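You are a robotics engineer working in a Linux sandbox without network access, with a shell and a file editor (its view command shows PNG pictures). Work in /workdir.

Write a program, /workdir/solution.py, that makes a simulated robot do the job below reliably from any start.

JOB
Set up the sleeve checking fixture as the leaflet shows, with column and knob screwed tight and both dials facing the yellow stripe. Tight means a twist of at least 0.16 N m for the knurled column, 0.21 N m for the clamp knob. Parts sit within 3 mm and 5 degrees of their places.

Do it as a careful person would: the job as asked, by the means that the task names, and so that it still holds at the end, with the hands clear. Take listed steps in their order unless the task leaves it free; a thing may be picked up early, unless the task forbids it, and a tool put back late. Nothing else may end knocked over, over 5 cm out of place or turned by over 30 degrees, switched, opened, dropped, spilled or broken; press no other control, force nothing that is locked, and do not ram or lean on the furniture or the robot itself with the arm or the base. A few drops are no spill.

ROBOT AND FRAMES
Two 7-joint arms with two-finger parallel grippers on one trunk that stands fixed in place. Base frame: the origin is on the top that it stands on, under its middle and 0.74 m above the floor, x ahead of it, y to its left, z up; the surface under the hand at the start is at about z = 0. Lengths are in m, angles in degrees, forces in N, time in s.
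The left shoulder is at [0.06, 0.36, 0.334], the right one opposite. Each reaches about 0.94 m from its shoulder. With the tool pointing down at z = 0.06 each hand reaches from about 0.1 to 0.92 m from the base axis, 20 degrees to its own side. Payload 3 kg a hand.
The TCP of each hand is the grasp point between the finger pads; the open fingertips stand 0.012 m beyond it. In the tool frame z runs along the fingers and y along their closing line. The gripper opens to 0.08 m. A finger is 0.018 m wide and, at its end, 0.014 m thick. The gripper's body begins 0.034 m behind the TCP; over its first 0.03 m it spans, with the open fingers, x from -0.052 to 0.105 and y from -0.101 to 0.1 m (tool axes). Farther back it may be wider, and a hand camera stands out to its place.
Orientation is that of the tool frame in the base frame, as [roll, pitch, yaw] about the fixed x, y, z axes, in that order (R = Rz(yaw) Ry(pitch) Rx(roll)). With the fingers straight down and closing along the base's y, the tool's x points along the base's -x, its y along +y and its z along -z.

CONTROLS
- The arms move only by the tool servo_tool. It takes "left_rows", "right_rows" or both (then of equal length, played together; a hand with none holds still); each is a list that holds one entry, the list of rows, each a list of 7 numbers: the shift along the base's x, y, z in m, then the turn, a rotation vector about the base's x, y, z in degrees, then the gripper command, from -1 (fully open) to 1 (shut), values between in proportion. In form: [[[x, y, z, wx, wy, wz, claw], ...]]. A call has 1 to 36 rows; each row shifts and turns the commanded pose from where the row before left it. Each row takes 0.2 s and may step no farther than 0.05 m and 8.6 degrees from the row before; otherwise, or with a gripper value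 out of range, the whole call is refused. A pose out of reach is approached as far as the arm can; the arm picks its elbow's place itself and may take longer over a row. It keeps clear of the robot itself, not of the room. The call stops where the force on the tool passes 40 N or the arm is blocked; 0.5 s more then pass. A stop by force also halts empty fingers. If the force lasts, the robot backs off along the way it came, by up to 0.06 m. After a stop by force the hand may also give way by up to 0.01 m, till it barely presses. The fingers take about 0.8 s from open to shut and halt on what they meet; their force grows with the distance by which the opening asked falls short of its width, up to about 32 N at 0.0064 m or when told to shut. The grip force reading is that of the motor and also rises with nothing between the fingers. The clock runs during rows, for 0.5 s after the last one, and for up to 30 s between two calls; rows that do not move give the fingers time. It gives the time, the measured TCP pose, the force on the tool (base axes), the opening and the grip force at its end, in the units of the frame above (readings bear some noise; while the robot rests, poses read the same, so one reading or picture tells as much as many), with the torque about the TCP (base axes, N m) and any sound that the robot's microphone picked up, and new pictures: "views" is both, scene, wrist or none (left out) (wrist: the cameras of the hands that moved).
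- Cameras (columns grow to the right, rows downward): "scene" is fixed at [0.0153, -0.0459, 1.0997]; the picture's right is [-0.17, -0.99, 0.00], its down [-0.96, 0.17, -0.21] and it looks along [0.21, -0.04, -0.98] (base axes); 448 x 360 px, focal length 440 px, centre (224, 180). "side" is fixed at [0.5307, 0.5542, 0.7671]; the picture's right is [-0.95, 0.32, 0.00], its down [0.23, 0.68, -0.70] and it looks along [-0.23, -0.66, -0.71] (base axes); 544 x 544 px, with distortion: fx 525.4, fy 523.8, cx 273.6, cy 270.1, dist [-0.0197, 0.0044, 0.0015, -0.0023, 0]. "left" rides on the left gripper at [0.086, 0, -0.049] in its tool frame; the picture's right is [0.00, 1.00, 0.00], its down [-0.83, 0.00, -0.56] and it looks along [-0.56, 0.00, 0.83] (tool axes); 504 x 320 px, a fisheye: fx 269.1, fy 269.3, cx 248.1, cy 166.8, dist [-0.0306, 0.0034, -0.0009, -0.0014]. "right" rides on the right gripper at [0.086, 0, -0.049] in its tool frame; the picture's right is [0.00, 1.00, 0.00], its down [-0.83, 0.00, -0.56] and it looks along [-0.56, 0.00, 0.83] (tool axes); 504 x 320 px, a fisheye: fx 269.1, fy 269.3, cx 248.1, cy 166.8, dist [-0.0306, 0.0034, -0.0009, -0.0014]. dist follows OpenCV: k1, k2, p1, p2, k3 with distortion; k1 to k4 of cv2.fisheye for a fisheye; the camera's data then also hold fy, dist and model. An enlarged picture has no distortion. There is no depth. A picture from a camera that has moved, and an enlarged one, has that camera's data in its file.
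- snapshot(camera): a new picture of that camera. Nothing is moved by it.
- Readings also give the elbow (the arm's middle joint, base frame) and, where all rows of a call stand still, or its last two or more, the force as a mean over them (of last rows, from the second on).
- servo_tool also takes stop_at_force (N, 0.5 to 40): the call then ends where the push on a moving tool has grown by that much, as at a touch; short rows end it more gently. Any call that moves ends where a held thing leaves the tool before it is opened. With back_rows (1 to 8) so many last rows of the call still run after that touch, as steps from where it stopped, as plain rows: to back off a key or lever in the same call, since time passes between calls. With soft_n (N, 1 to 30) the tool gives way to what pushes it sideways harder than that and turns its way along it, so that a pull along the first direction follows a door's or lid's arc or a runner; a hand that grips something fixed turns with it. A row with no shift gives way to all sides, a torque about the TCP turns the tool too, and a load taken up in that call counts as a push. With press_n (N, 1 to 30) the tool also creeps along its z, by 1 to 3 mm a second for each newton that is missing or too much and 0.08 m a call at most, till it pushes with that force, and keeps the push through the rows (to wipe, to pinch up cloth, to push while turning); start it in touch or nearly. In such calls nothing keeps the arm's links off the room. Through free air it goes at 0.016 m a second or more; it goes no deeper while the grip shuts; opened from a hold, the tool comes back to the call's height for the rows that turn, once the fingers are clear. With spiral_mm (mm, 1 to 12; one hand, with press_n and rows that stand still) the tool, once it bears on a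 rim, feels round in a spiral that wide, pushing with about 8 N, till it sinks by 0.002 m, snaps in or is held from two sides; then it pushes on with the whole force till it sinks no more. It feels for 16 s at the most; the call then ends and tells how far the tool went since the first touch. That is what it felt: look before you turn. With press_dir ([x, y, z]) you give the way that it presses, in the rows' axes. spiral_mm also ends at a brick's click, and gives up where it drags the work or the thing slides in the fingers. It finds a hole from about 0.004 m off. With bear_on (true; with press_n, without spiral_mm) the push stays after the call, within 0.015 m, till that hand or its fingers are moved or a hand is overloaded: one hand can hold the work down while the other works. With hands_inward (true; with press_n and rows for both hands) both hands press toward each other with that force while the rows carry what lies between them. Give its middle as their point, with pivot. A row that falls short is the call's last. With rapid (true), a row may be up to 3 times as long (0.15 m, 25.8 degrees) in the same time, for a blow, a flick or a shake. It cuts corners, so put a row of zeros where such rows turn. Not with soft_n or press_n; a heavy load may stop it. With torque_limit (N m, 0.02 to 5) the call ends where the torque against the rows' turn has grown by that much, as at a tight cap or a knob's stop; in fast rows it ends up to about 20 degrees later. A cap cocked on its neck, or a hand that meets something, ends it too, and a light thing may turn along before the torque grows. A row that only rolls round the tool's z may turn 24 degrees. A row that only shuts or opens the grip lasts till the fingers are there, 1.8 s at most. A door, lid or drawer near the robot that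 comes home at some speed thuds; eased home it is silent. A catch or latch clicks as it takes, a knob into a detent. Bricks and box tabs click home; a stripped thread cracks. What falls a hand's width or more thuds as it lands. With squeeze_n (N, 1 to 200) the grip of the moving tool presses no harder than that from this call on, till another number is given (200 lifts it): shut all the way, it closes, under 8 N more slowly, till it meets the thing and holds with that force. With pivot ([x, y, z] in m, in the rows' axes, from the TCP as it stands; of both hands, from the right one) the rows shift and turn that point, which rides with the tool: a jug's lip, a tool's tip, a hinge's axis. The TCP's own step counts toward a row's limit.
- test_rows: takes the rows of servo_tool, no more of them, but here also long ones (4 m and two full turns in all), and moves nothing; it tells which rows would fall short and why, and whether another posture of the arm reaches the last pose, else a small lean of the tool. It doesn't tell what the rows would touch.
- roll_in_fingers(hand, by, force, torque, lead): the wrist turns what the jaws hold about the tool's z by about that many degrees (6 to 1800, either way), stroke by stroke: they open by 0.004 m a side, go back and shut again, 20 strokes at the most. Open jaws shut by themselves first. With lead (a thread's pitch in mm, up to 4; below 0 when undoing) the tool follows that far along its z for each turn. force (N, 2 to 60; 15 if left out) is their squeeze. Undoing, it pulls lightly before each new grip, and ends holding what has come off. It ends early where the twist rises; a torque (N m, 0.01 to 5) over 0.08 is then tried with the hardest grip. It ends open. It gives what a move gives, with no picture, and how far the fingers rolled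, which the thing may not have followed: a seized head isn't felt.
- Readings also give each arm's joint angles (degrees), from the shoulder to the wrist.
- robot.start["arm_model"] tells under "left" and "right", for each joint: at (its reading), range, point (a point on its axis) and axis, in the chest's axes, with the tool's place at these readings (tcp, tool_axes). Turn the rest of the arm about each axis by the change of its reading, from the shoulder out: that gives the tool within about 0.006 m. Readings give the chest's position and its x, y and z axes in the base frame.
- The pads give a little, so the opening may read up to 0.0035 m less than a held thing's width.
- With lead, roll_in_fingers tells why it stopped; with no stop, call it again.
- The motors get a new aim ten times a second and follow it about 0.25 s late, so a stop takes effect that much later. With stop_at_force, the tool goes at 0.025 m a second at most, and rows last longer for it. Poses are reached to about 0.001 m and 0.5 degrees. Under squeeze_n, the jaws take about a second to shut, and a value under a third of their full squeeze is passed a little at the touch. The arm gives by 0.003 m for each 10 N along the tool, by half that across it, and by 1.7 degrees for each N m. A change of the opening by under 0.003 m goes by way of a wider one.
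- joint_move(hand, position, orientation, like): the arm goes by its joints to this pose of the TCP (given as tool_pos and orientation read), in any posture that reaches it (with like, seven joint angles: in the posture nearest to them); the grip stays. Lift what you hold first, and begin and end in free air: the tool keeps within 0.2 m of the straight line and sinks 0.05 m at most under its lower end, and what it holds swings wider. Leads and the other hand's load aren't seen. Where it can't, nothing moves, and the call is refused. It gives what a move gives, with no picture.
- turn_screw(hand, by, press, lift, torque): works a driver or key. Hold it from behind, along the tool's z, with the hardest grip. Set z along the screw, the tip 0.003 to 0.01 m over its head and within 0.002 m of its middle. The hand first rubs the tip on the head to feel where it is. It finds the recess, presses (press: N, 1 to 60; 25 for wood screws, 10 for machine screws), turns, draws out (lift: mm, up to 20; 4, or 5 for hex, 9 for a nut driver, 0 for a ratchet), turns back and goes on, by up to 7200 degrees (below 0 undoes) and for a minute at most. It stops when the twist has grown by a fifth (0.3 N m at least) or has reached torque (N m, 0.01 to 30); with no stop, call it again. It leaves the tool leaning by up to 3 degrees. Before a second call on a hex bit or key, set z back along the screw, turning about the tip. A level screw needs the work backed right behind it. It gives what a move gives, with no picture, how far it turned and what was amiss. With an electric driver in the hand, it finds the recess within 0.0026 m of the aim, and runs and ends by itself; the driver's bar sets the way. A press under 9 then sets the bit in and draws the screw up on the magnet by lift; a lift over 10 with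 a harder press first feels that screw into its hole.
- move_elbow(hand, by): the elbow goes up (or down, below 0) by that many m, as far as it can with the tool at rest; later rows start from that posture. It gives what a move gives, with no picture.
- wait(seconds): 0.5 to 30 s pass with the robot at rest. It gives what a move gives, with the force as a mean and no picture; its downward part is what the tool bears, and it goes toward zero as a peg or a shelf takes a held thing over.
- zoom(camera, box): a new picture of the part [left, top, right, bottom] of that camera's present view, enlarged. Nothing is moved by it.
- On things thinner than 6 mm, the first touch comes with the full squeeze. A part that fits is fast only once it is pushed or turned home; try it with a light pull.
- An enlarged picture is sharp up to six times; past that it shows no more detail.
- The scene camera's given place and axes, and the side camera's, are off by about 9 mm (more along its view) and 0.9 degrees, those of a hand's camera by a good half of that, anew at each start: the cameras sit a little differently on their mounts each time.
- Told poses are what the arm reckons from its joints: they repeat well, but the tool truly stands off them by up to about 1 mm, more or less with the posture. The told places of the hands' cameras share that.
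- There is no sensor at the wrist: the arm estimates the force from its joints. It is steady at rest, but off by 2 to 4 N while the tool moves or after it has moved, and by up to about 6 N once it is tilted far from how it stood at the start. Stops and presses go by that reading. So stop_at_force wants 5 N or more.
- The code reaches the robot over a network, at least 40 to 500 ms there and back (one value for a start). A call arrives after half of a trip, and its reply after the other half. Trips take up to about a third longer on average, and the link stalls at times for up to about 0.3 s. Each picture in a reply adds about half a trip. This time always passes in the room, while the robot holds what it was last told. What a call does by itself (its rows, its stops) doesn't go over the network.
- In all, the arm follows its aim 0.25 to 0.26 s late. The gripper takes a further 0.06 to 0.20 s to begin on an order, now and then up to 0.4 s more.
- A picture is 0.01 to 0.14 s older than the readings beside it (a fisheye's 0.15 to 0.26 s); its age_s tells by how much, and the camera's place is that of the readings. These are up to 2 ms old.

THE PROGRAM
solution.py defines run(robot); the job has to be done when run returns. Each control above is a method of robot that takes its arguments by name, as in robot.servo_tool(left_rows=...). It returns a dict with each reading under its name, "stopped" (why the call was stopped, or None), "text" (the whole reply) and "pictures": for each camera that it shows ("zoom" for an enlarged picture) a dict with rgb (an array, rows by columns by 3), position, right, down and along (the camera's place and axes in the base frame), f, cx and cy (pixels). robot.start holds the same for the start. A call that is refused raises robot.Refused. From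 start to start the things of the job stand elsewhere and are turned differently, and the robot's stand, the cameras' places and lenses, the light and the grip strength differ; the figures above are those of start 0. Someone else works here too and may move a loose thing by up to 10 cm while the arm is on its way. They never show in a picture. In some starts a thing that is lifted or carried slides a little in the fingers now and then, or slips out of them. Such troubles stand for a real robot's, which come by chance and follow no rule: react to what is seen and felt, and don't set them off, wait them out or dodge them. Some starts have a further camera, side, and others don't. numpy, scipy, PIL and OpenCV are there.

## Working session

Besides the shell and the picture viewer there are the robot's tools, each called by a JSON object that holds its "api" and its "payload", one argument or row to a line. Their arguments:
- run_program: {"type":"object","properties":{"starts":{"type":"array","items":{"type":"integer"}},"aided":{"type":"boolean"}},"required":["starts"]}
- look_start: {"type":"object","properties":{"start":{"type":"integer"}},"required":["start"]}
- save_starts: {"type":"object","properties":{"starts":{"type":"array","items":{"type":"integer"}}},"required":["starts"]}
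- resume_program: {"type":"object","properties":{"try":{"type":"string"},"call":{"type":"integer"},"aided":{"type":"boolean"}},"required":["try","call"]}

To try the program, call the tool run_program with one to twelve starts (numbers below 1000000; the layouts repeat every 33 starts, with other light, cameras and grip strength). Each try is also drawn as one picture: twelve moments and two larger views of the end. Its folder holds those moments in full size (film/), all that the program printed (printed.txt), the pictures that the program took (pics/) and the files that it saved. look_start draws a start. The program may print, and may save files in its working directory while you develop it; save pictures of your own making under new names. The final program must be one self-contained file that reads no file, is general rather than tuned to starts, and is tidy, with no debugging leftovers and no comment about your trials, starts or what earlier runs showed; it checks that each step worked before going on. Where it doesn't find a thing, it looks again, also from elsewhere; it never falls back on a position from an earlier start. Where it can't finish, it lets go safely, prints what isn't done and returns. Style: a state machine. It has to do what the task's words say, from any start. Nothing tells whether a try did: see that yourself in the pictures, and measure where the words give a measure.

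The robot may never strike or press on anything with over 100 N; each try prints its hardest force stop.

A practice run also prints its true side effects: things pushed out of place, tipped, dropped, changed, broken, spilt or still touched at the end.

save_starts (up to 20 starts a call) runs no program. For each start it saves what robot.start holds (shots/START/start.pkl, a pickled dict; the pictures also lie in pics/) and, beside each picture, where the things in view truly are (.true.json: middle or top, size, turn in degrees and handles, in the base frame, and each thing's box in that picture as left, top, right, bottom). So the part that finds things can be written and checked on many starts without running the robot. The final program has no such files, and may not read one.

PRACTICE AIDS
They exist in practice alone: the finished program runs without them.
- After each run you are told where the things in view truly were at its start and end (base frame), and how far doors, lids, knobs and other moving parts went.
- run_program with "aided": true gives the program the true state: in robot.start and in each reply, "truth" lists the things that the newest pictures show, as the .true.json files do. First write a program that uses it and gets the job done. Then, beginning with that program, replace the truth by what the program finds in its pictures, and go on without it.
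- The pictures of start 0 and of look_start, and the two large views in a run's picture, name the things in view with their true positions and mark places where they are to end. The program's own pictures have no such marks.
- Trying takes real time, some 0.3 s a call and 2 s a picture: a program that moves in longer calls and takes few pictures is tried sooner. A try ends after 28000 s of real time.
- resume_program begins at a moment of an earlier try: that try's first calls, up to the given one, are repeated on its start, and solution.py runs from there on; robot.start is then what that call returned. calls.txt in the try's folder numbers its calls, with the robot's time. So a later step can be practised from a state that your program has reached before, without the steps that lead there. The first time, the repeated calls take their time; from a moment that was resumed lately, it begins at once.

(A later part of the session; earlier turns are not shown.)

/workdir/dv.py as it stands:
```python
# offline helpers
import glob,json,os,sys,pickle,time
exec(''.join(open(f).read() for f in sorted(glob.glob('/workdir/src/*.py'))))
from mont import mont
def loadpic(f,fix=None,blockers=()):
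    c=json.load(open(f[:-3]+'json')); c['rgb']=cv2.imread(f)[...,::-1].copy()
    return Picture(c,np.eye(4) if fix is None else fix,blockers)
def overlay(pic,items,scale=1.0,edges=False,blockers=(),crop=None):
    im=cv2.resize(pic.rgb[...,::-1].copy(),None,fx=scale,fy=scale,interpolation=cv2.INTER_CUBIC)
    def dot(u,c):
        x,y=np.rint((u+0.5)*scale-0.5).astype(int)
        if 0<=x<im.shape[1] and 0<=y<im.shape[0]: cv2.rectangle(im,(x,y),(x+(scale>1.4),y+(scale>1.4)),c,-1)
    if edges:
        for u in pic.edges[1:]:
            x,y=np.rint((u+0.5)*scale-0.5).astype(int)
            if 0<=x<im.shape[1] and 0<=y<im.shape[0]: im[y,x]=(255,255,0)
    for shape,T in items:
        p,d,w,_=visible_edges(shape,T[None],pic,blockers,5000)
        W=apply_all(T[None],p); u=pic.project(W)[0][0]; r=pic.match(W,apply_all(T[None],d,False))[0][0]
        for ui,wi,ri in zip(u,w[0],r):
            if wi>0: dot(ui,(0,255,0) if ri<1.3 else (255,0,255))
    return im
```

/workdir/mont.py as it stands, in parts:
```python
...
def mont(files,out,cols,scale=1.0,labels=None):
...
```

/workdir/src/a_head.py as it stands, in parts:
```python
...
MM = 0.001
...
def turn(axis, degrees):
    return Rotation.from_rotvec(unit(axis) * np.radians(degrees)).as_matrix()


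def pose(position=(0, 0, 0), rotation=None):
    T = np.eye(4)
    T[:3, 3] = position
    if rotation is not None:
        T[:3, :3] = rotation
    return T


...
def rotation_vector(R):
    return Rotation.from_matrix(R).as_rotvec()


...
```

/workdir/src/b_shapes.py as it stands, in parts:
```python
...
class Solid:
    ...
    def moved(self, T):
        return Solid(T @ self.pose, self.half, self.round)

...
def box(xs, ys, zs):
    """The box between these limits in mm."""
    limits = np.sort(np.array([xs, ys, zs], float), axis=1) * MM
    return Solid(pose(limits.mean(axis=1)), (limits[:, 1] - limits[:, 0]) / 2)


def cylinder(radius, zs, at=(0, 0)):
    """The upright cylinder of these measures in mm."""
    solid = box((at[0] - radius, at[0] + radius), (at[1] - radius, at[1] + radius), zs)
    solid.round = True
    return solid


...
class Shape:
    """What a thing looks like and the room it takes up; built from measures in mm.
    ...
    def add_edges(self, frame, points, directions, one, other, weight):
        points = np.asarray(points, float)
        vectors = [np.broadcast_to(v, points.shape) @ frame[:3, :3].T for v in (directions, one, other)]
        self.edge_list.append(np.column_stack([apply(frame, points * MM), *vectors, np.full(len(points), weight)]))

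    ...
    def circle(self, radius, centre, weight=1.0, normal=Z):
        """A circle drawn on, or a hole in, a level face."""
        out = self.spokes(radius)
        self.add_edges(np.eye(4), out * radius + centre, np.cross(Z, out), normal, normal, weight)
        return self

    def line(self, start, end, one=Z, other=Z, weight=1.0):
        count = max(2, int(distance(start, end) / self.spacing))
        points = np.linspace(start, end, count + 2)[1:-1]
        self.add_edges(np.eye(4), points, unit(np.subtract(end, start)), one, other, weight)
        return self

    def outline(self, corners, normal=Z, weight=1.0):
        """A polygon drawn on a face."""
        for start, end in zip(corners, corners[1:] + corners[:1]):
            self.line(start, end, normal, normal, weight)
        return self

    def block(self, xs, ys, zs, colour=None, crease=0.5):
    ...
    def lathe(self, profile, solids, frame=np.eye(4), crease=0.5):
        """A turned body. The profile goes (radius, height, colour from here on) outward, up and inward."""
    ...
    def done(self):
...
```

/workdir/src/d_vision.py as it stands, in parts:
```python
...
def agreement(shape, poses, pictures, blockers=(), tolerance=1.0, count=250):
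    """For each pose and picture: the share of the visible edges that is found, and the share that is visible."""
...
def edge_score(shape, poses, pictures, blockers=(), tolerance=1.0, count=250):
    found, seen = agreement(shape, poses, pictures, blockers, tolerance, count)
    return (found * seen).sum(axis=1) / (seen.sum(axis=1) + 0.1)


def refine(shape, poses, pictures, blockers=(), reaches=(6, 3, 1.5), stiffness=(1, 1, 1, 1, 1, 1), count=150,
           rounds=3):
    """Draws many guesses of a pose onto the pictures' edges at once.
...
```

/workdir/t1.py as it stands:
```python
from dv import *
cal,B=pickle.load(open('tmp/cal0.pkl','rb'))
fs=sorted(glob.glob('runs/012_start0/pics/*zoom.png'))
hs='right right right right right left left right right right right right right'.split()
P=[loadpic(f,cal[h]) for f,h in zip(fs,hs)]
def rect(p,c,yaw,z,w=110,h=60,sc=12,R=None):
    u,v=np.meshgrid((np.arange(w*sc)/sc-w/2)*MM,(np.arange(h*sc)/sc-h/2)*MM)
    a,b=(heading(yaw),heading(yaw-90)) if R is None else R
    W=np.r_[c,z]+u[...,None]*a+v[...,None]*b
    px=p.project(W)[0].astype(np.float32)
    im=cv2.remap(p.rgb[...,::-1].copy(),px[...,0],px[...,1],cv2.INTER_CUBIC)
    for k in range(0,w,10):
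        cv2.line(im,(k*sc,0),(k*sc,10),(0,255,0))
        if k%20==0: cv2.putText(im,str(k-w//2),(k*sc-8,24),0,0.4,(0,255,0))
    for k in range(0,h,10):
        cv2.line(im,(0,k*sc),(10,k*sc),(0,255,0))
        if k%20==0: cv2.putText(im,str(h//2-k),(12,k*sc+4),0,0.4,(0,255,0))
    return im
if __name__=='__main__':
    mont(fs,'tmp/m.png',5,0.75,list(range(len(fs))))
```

View /workdir/tmp/m.png

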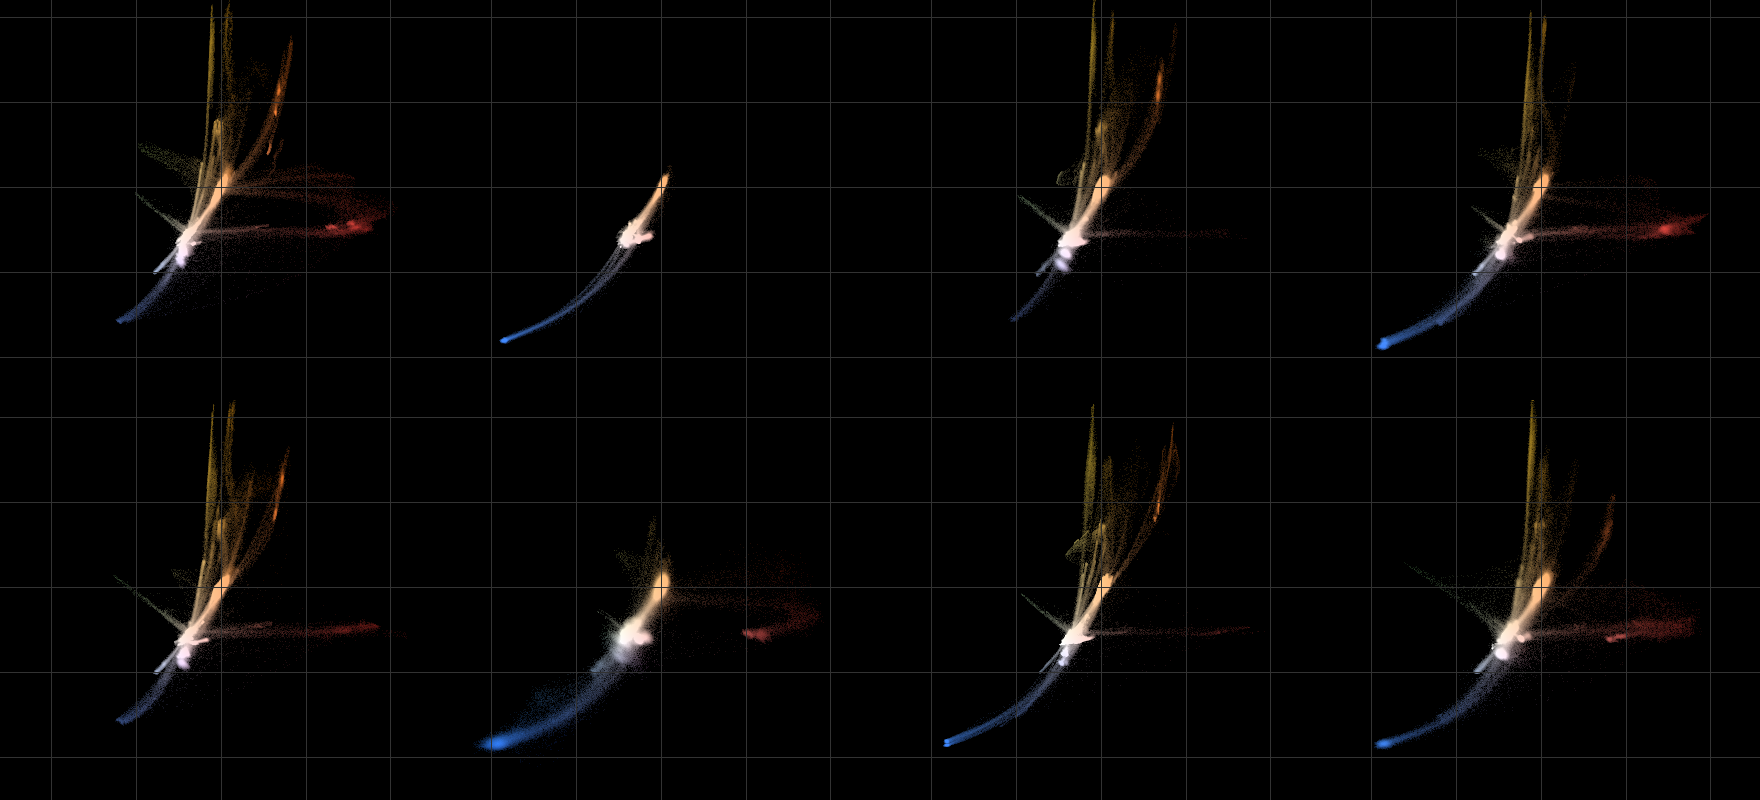

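```bash
cd /workdir && cat > src/bb_parts.py <<'E'


# ---------------------------------------------------------------- the things of the job, in mm

BASE_TOP = 22
BASE_HOLES = {"rest": [(-28, 0), (14, 24.25), (14, -24.25)], "centre": (0, 0), "pillar": (0, -76), "stud": (0, 76)}
BUSH_SPACING = 26.5
DIAL_CENTRE = 64
LEAFLET_SLOPE = pose((-96 * MM, 0, 3 * MM), turn(Y, -60))


def rectangle(xs, ys, z):
    return [(xs[0], ys[0], z), (xs[1], ys[0], z), (xs[1], ys[1], z), (xs[0], ys[1], z)]


def base_shape():
    """The stripe is on the -x side."""
    shape = Shape().block((-57.7, 50.3), (-105, 105), (0, BASE_TOP), crease=0.1)
    shape.solids += [box((-57.7, 50.3), (-128, 128), (0, 6)), cylinder(5, (0, 36), BASE_HOLES["stud"])]
    shape.solids += [cylinder(5, (0, 11), (x, y)) for x in (-42, 34) for y in (-118, 118)]
    for hole in (*BASE_HOLES["rest"], BASE_HOLES["centre"], BASE_HOLES["pillar"]):
        shape.circle(7.4, (*hole, BASE_TOP))
    return shape.outline(rectangle((-53.7, -42.3), (-60.3, 60.3), BASE_TOP)).done()


def pin_block_shape():
    shape = Shape(3).block((-92, 92), (-95, 95), (0, 18), crease=0.2)
    for x, y, ring, hole in ((5, 50, 13, 5.7), (5, -50, 22, 5.7), (68, 40, 13, 7.3), (68, -40, 13, 7.3),
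                             (-55, 62, 10, 5.7), (-55, 0, 10, 5.7), (-55, -62, 10, 5.7)):
        shape.circle(ring, (x, y, 18)).circle(hole, (x, y, 18))
    return shape.done()


def parts_board_shape():
    shape = Shape(3).block((-122, 122), (-120, 120), (0, 8), crease=0.2).block((71, 103), (-75, 75), (8, 48))
    for y in (75, -45):
        shape.block((-112, -72), (y - 5, y + 5), (8, 18))
    for x, y, z, radius in ((3, 0, 8, 31), (-2, 85, 8, 16), (10, -85.5, 8, 20), (-44, -85.5, 8, 16),
                            (87, 42, 48, 4.5), (87, -42, 48, 4.5)):
        shape.circle(radius, (x, y, z))
    return shape.done()


def leaflet_shape():
    """A sheet that leans away from the robot, with its grid of panels."""
    sheet = Shape(5).outline(rectangle((0, 297), (-210, 210), 0)).outline(rectangle((7.5, 269), (-200, 200), 0))
    for x in (95, 183):
        sheet.line((x, -200, 0), (x, 200, 0))
    for y in (-120.5, -40, 40, 120.5):
        sheet.line((95, y, 0), (269, y, 0))
    shape = Shape()
    for edges in sheet.edge_list:
        shape.add_edges(LEAFLET_SLOPE, edges[:, :3] / MM, edges[:, 3:6], Z, Z, 1.0)
    shape.solids = [box((0, 299), (-210, 210), (-150, 0)).moved(LEAFLET_SLOPE), box((-97, 97), (-210, 210), (0, 4))]
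    return shape.done()


def bridge_shape():
    shape = Shape().block((-14, 14), (-92, 92), (0, 12), "blue", crease=0.3)
    for y, radius in ((76, 5.5), (BUSH_SPACING, 7.1)):
        for side, (z, normal) in itertools.product((-1, 1), ((0, -Z), (12, Z))):
            shape.circle(radius, (0, side * y, z), normal=normal)
    return shape.done()


def dial_shape():
    """The stem runs up the z axis from the tip, and the face looks along -x."""
    shape = Shape(1.5).lathe([(1, 0), (2, 1), (2, 13), (4, 14), (4, 37), (6.5, 37), (6.5, 43)],
                             [(2, 0, 13), (4, 13, 37), (6.5, 37, 44)])
    shape.lathe([(3.5, 85), (3.5, 91.5), (0, 92)], [(3.5, 84, 92)])
    return shape.lathe([(0, -9, "grey"), (19, -9), (20.5, -7.5), (20.5, 3), (22, 3, "dark"), (22, 9, "dark"),
                        (19.3, 9, "pale"), (0, 9)], [(20.5, -9, 3), (22, 3, 9)],
                       pose(Z * DIAL_CENTRE * MM, turn(Y, -90))).done()


def turned(profile, solids, spacing=1.5):
    return Shape(spacing).lathe(profile, solids).done()


SHAPES = {
    "base": base_shape(), "pin block": pin_block_shape(), "parts board": parts_board_shape(),
    "leaflet": leaflet_shape(), "bridge": bridge_shape(), "dial": dial_shape(),
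    "button": turned([(0, 0), (3.8, 0), (5, 1.2), (5, 13), (7, 13, "brass"), (7, 23.2), (6.2, 24, "brass"), (0, 24)],
                     [(5, 0, 13), (7, 13, 24)], 1.0),
    "spigot": turned([(0, 0), (3.8, 0), (5, 1.2), (5, 12, "orange"), (18.6, 12, "orange"), (18.6, 32),
                      (16.6, 34, "orange"), (0, 34)], [(5, 0, 12), (18.6, 12, 34)]),
    "column": turned([(5, 0, "dark"), (13, 0, "dark"), (13, 60, "dark"), (5, 60), (5, 88), (4, 89, "grey"), (0, 89)],
                     [(13, 0, 60), (5, 60, 89)]),
    "pillar": turned([(0, 0), (5, 0), (5, 12), (10, 12), (10, 72, "grey"), (4.9, 72), (4.9, 86), (3, 88, "grey"),
                      (0, 88)], [(5, 0, 12), (10, 12, 72), (4.9, 72, 88)]),
    "sleeve": turned([(19, 0), (28, 0), (28, 19, "green"), (28, 24), (28, 30, "grey"), (25, 30), (25, 24, "grey"),
                      (19.2, 18.3), (19, 0)], [(28, 0, 30)]),
    "washer": turned([(5.3, 0), (13, 0), (13, 7.4), (12.4, 8, "grey"), (5.6, 8), (5.3, 0)], [(13, 0, 8)], 1.2),
    "knob": turned([(5, 0, "red"), (16.4, 0, "red"), (16.4, 16.5), (14, 19, "red"), (0, 19)], [(16.4, 0, 19)]),
    "bush": turned([(4.3, 0, "brass"), (6.8, 0, "brass"), (6.8, 11, "brass"), (10, 11, "brass"), (10, 19.4),
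                    (9.4, 20, "brass"), (5.2, 20), (4.3, 19), (4.3, 0)], [(6.8, 0, 11), (10, 11, 20)], 1.0),
}
E
cat > t2.py <<'E'
from t1 import *
def tune(make,x0,T,pics,steps,names=None,free=True,stiff=(1,1,1,1,1,1)):
    x=np.array(x0,float)
    def ev(x):
        s=make(*x); G=refine(s,T[None],pics,reaches=(4,2,1),count=600,stiffness=stiff); return edge_score(s,G,pics,tolerance=0.8,count=2000)[0],G[0]
    best,T=ev(x)
    for st in steps:
        for i in range(len(x)):
            for sg in (1,-1):
                while True:
                    y=x.copy(); y[i]+=sg*st; v,G=ev(y)
                    if v>best+1e-4: best,x,T=v,y,G
                    else: break
    print(x.round(2),round(best,3),T[:3,3].round(4),np.degrees(rotation_vector(T[:3,:3])).round(1)); return x,T
def base(x0,x1,y,lx0,lx1,ly,r,hy):
    s=Shape().block((x0,x1),(-y,y),(0,22),crease=0.1)
    for h in [(-28,0),(14,24.25),(14,-24.25),(0,0),(0,-hy)]: s.circle(r,(*h,22))
    return s.outline(rectangle((lx0,lx1),(-ly,ly),22)).done()
if __name__=='__main__':
  for i in range(3): tune(base,[-57.7,50.3,105,-53.7,-42.3,60.3,7.4,76],B,P[i:i+1],(0.4,0.15))
  def bridge(L,W,H,a,ra,b,rb):
    s=Shape().block((-W,W),(-L,L),(0,H),crease=0.3)
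    for y,r in ((a,ra),(b,rb)):
        for sd in (-1,1): s.circle(r,(0,sd*y,H))
    return s.done()
  s=SHAPES['bridge']; G=np.array([pose([0.227,-0.458,0.011],turn(Z,-139-90)@turn(X,t)) for t in (-8,8)]); G=refine(s,G,[P[9],P[4],P[3]],reaches=(10,6,3,1.5)); sc=edge_score(s,G,[P[9]]); print(sc); Tb=G[sc.argmax()]
  tune(bridge,[92,14,12,76,5.5,26.5,7.1],Tb,[P[9],P[4],P[3]],(0.5,0.2))
  ims=[overlay(P[9],[(s,Tb)])]
  for kind,T,ps in [('parts board',pose([0.345,-0.375,0]),[3,4,5]),('pin block',pose([0.2975,0.234,0],turn(Z,-7)),[6,7,8]),('leaflet',pose([0.611,-0.036,0]),[10,11,12]),('base',B,[0,1,2])]:
    pics=[P[i] for i in ps]; s=SHAPES[kind]; G=refine(s,T[None],pics,reaches=(10,6,3,1.5),count=400); print(kind,agreement(s,G,pics,tolerance=1.5),G[0,:3,3].round(4),np.degrees(rotation_vector(G[0,:3,:3])).round(1))
    ims+=[overlay(p,[(s,G[0])]) for p in pics[1:]]
  mont(ims,'tmp/m.png',3)
E
python3 t2.py
```

```text
[-57.7  50.3 105.  -53.7 -42.3  60.3   7.4  76.4] 0.879 [ 0.3402 -0.0786  0.0009] [ 0.9  0.3 -0.2]
[-57.7   50.6  105.   -53.7  -42.15  60.15   7.65  76.  ] 0.818 [ 3.40e-01 -7.87e-02  3.00e-04] [0.3 0.3 0. ]
[-57.85  50.3  103.65 -53.55 -42.3   59.9    7.4   76.  ] 0.804 [ 0.3385 -0.0806  0.0013] [ 0.3  0.7 -0. ]
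[0.58593004 0.57991967]
[92.5 13.5 12.5 76.6  5.5 27.5  6.9] 0.525 [ 0.2266 -0.4584  0.0145] [ 1.000e-01 -8.500e+00  1.307e+02]
parts board (array([[0.79985042, 0.67298523, 0.66676609]]), array([[1., 1., 1.]])) [ 0.3441 -0.375  -0.0006] [-0.   1.1 -0. ]
pin block (array([[0.85331351, 0.8202572 , 0.56782913]]), array([[0.944     , 0.88770053, 1.        ]])) [0.2959 0.235  0.0027] [ 0.3  0.3 -7.6]
leaflet (array([[0.72535677, 0.63944278, 0.57252524]]), array([[0.996, 1.   , 0.996]])) [ 0.6091 -0.0324  0.0024] [0.9 0.4 0.6]
base (array([[0.95971825, 0.9325718 , 0.30103372]]), array([[1.        , 0.99999999, 1.        ]])) [ 0.3401 -0.0786  0.0004] [ 0.1  0.2 -0.2]
```

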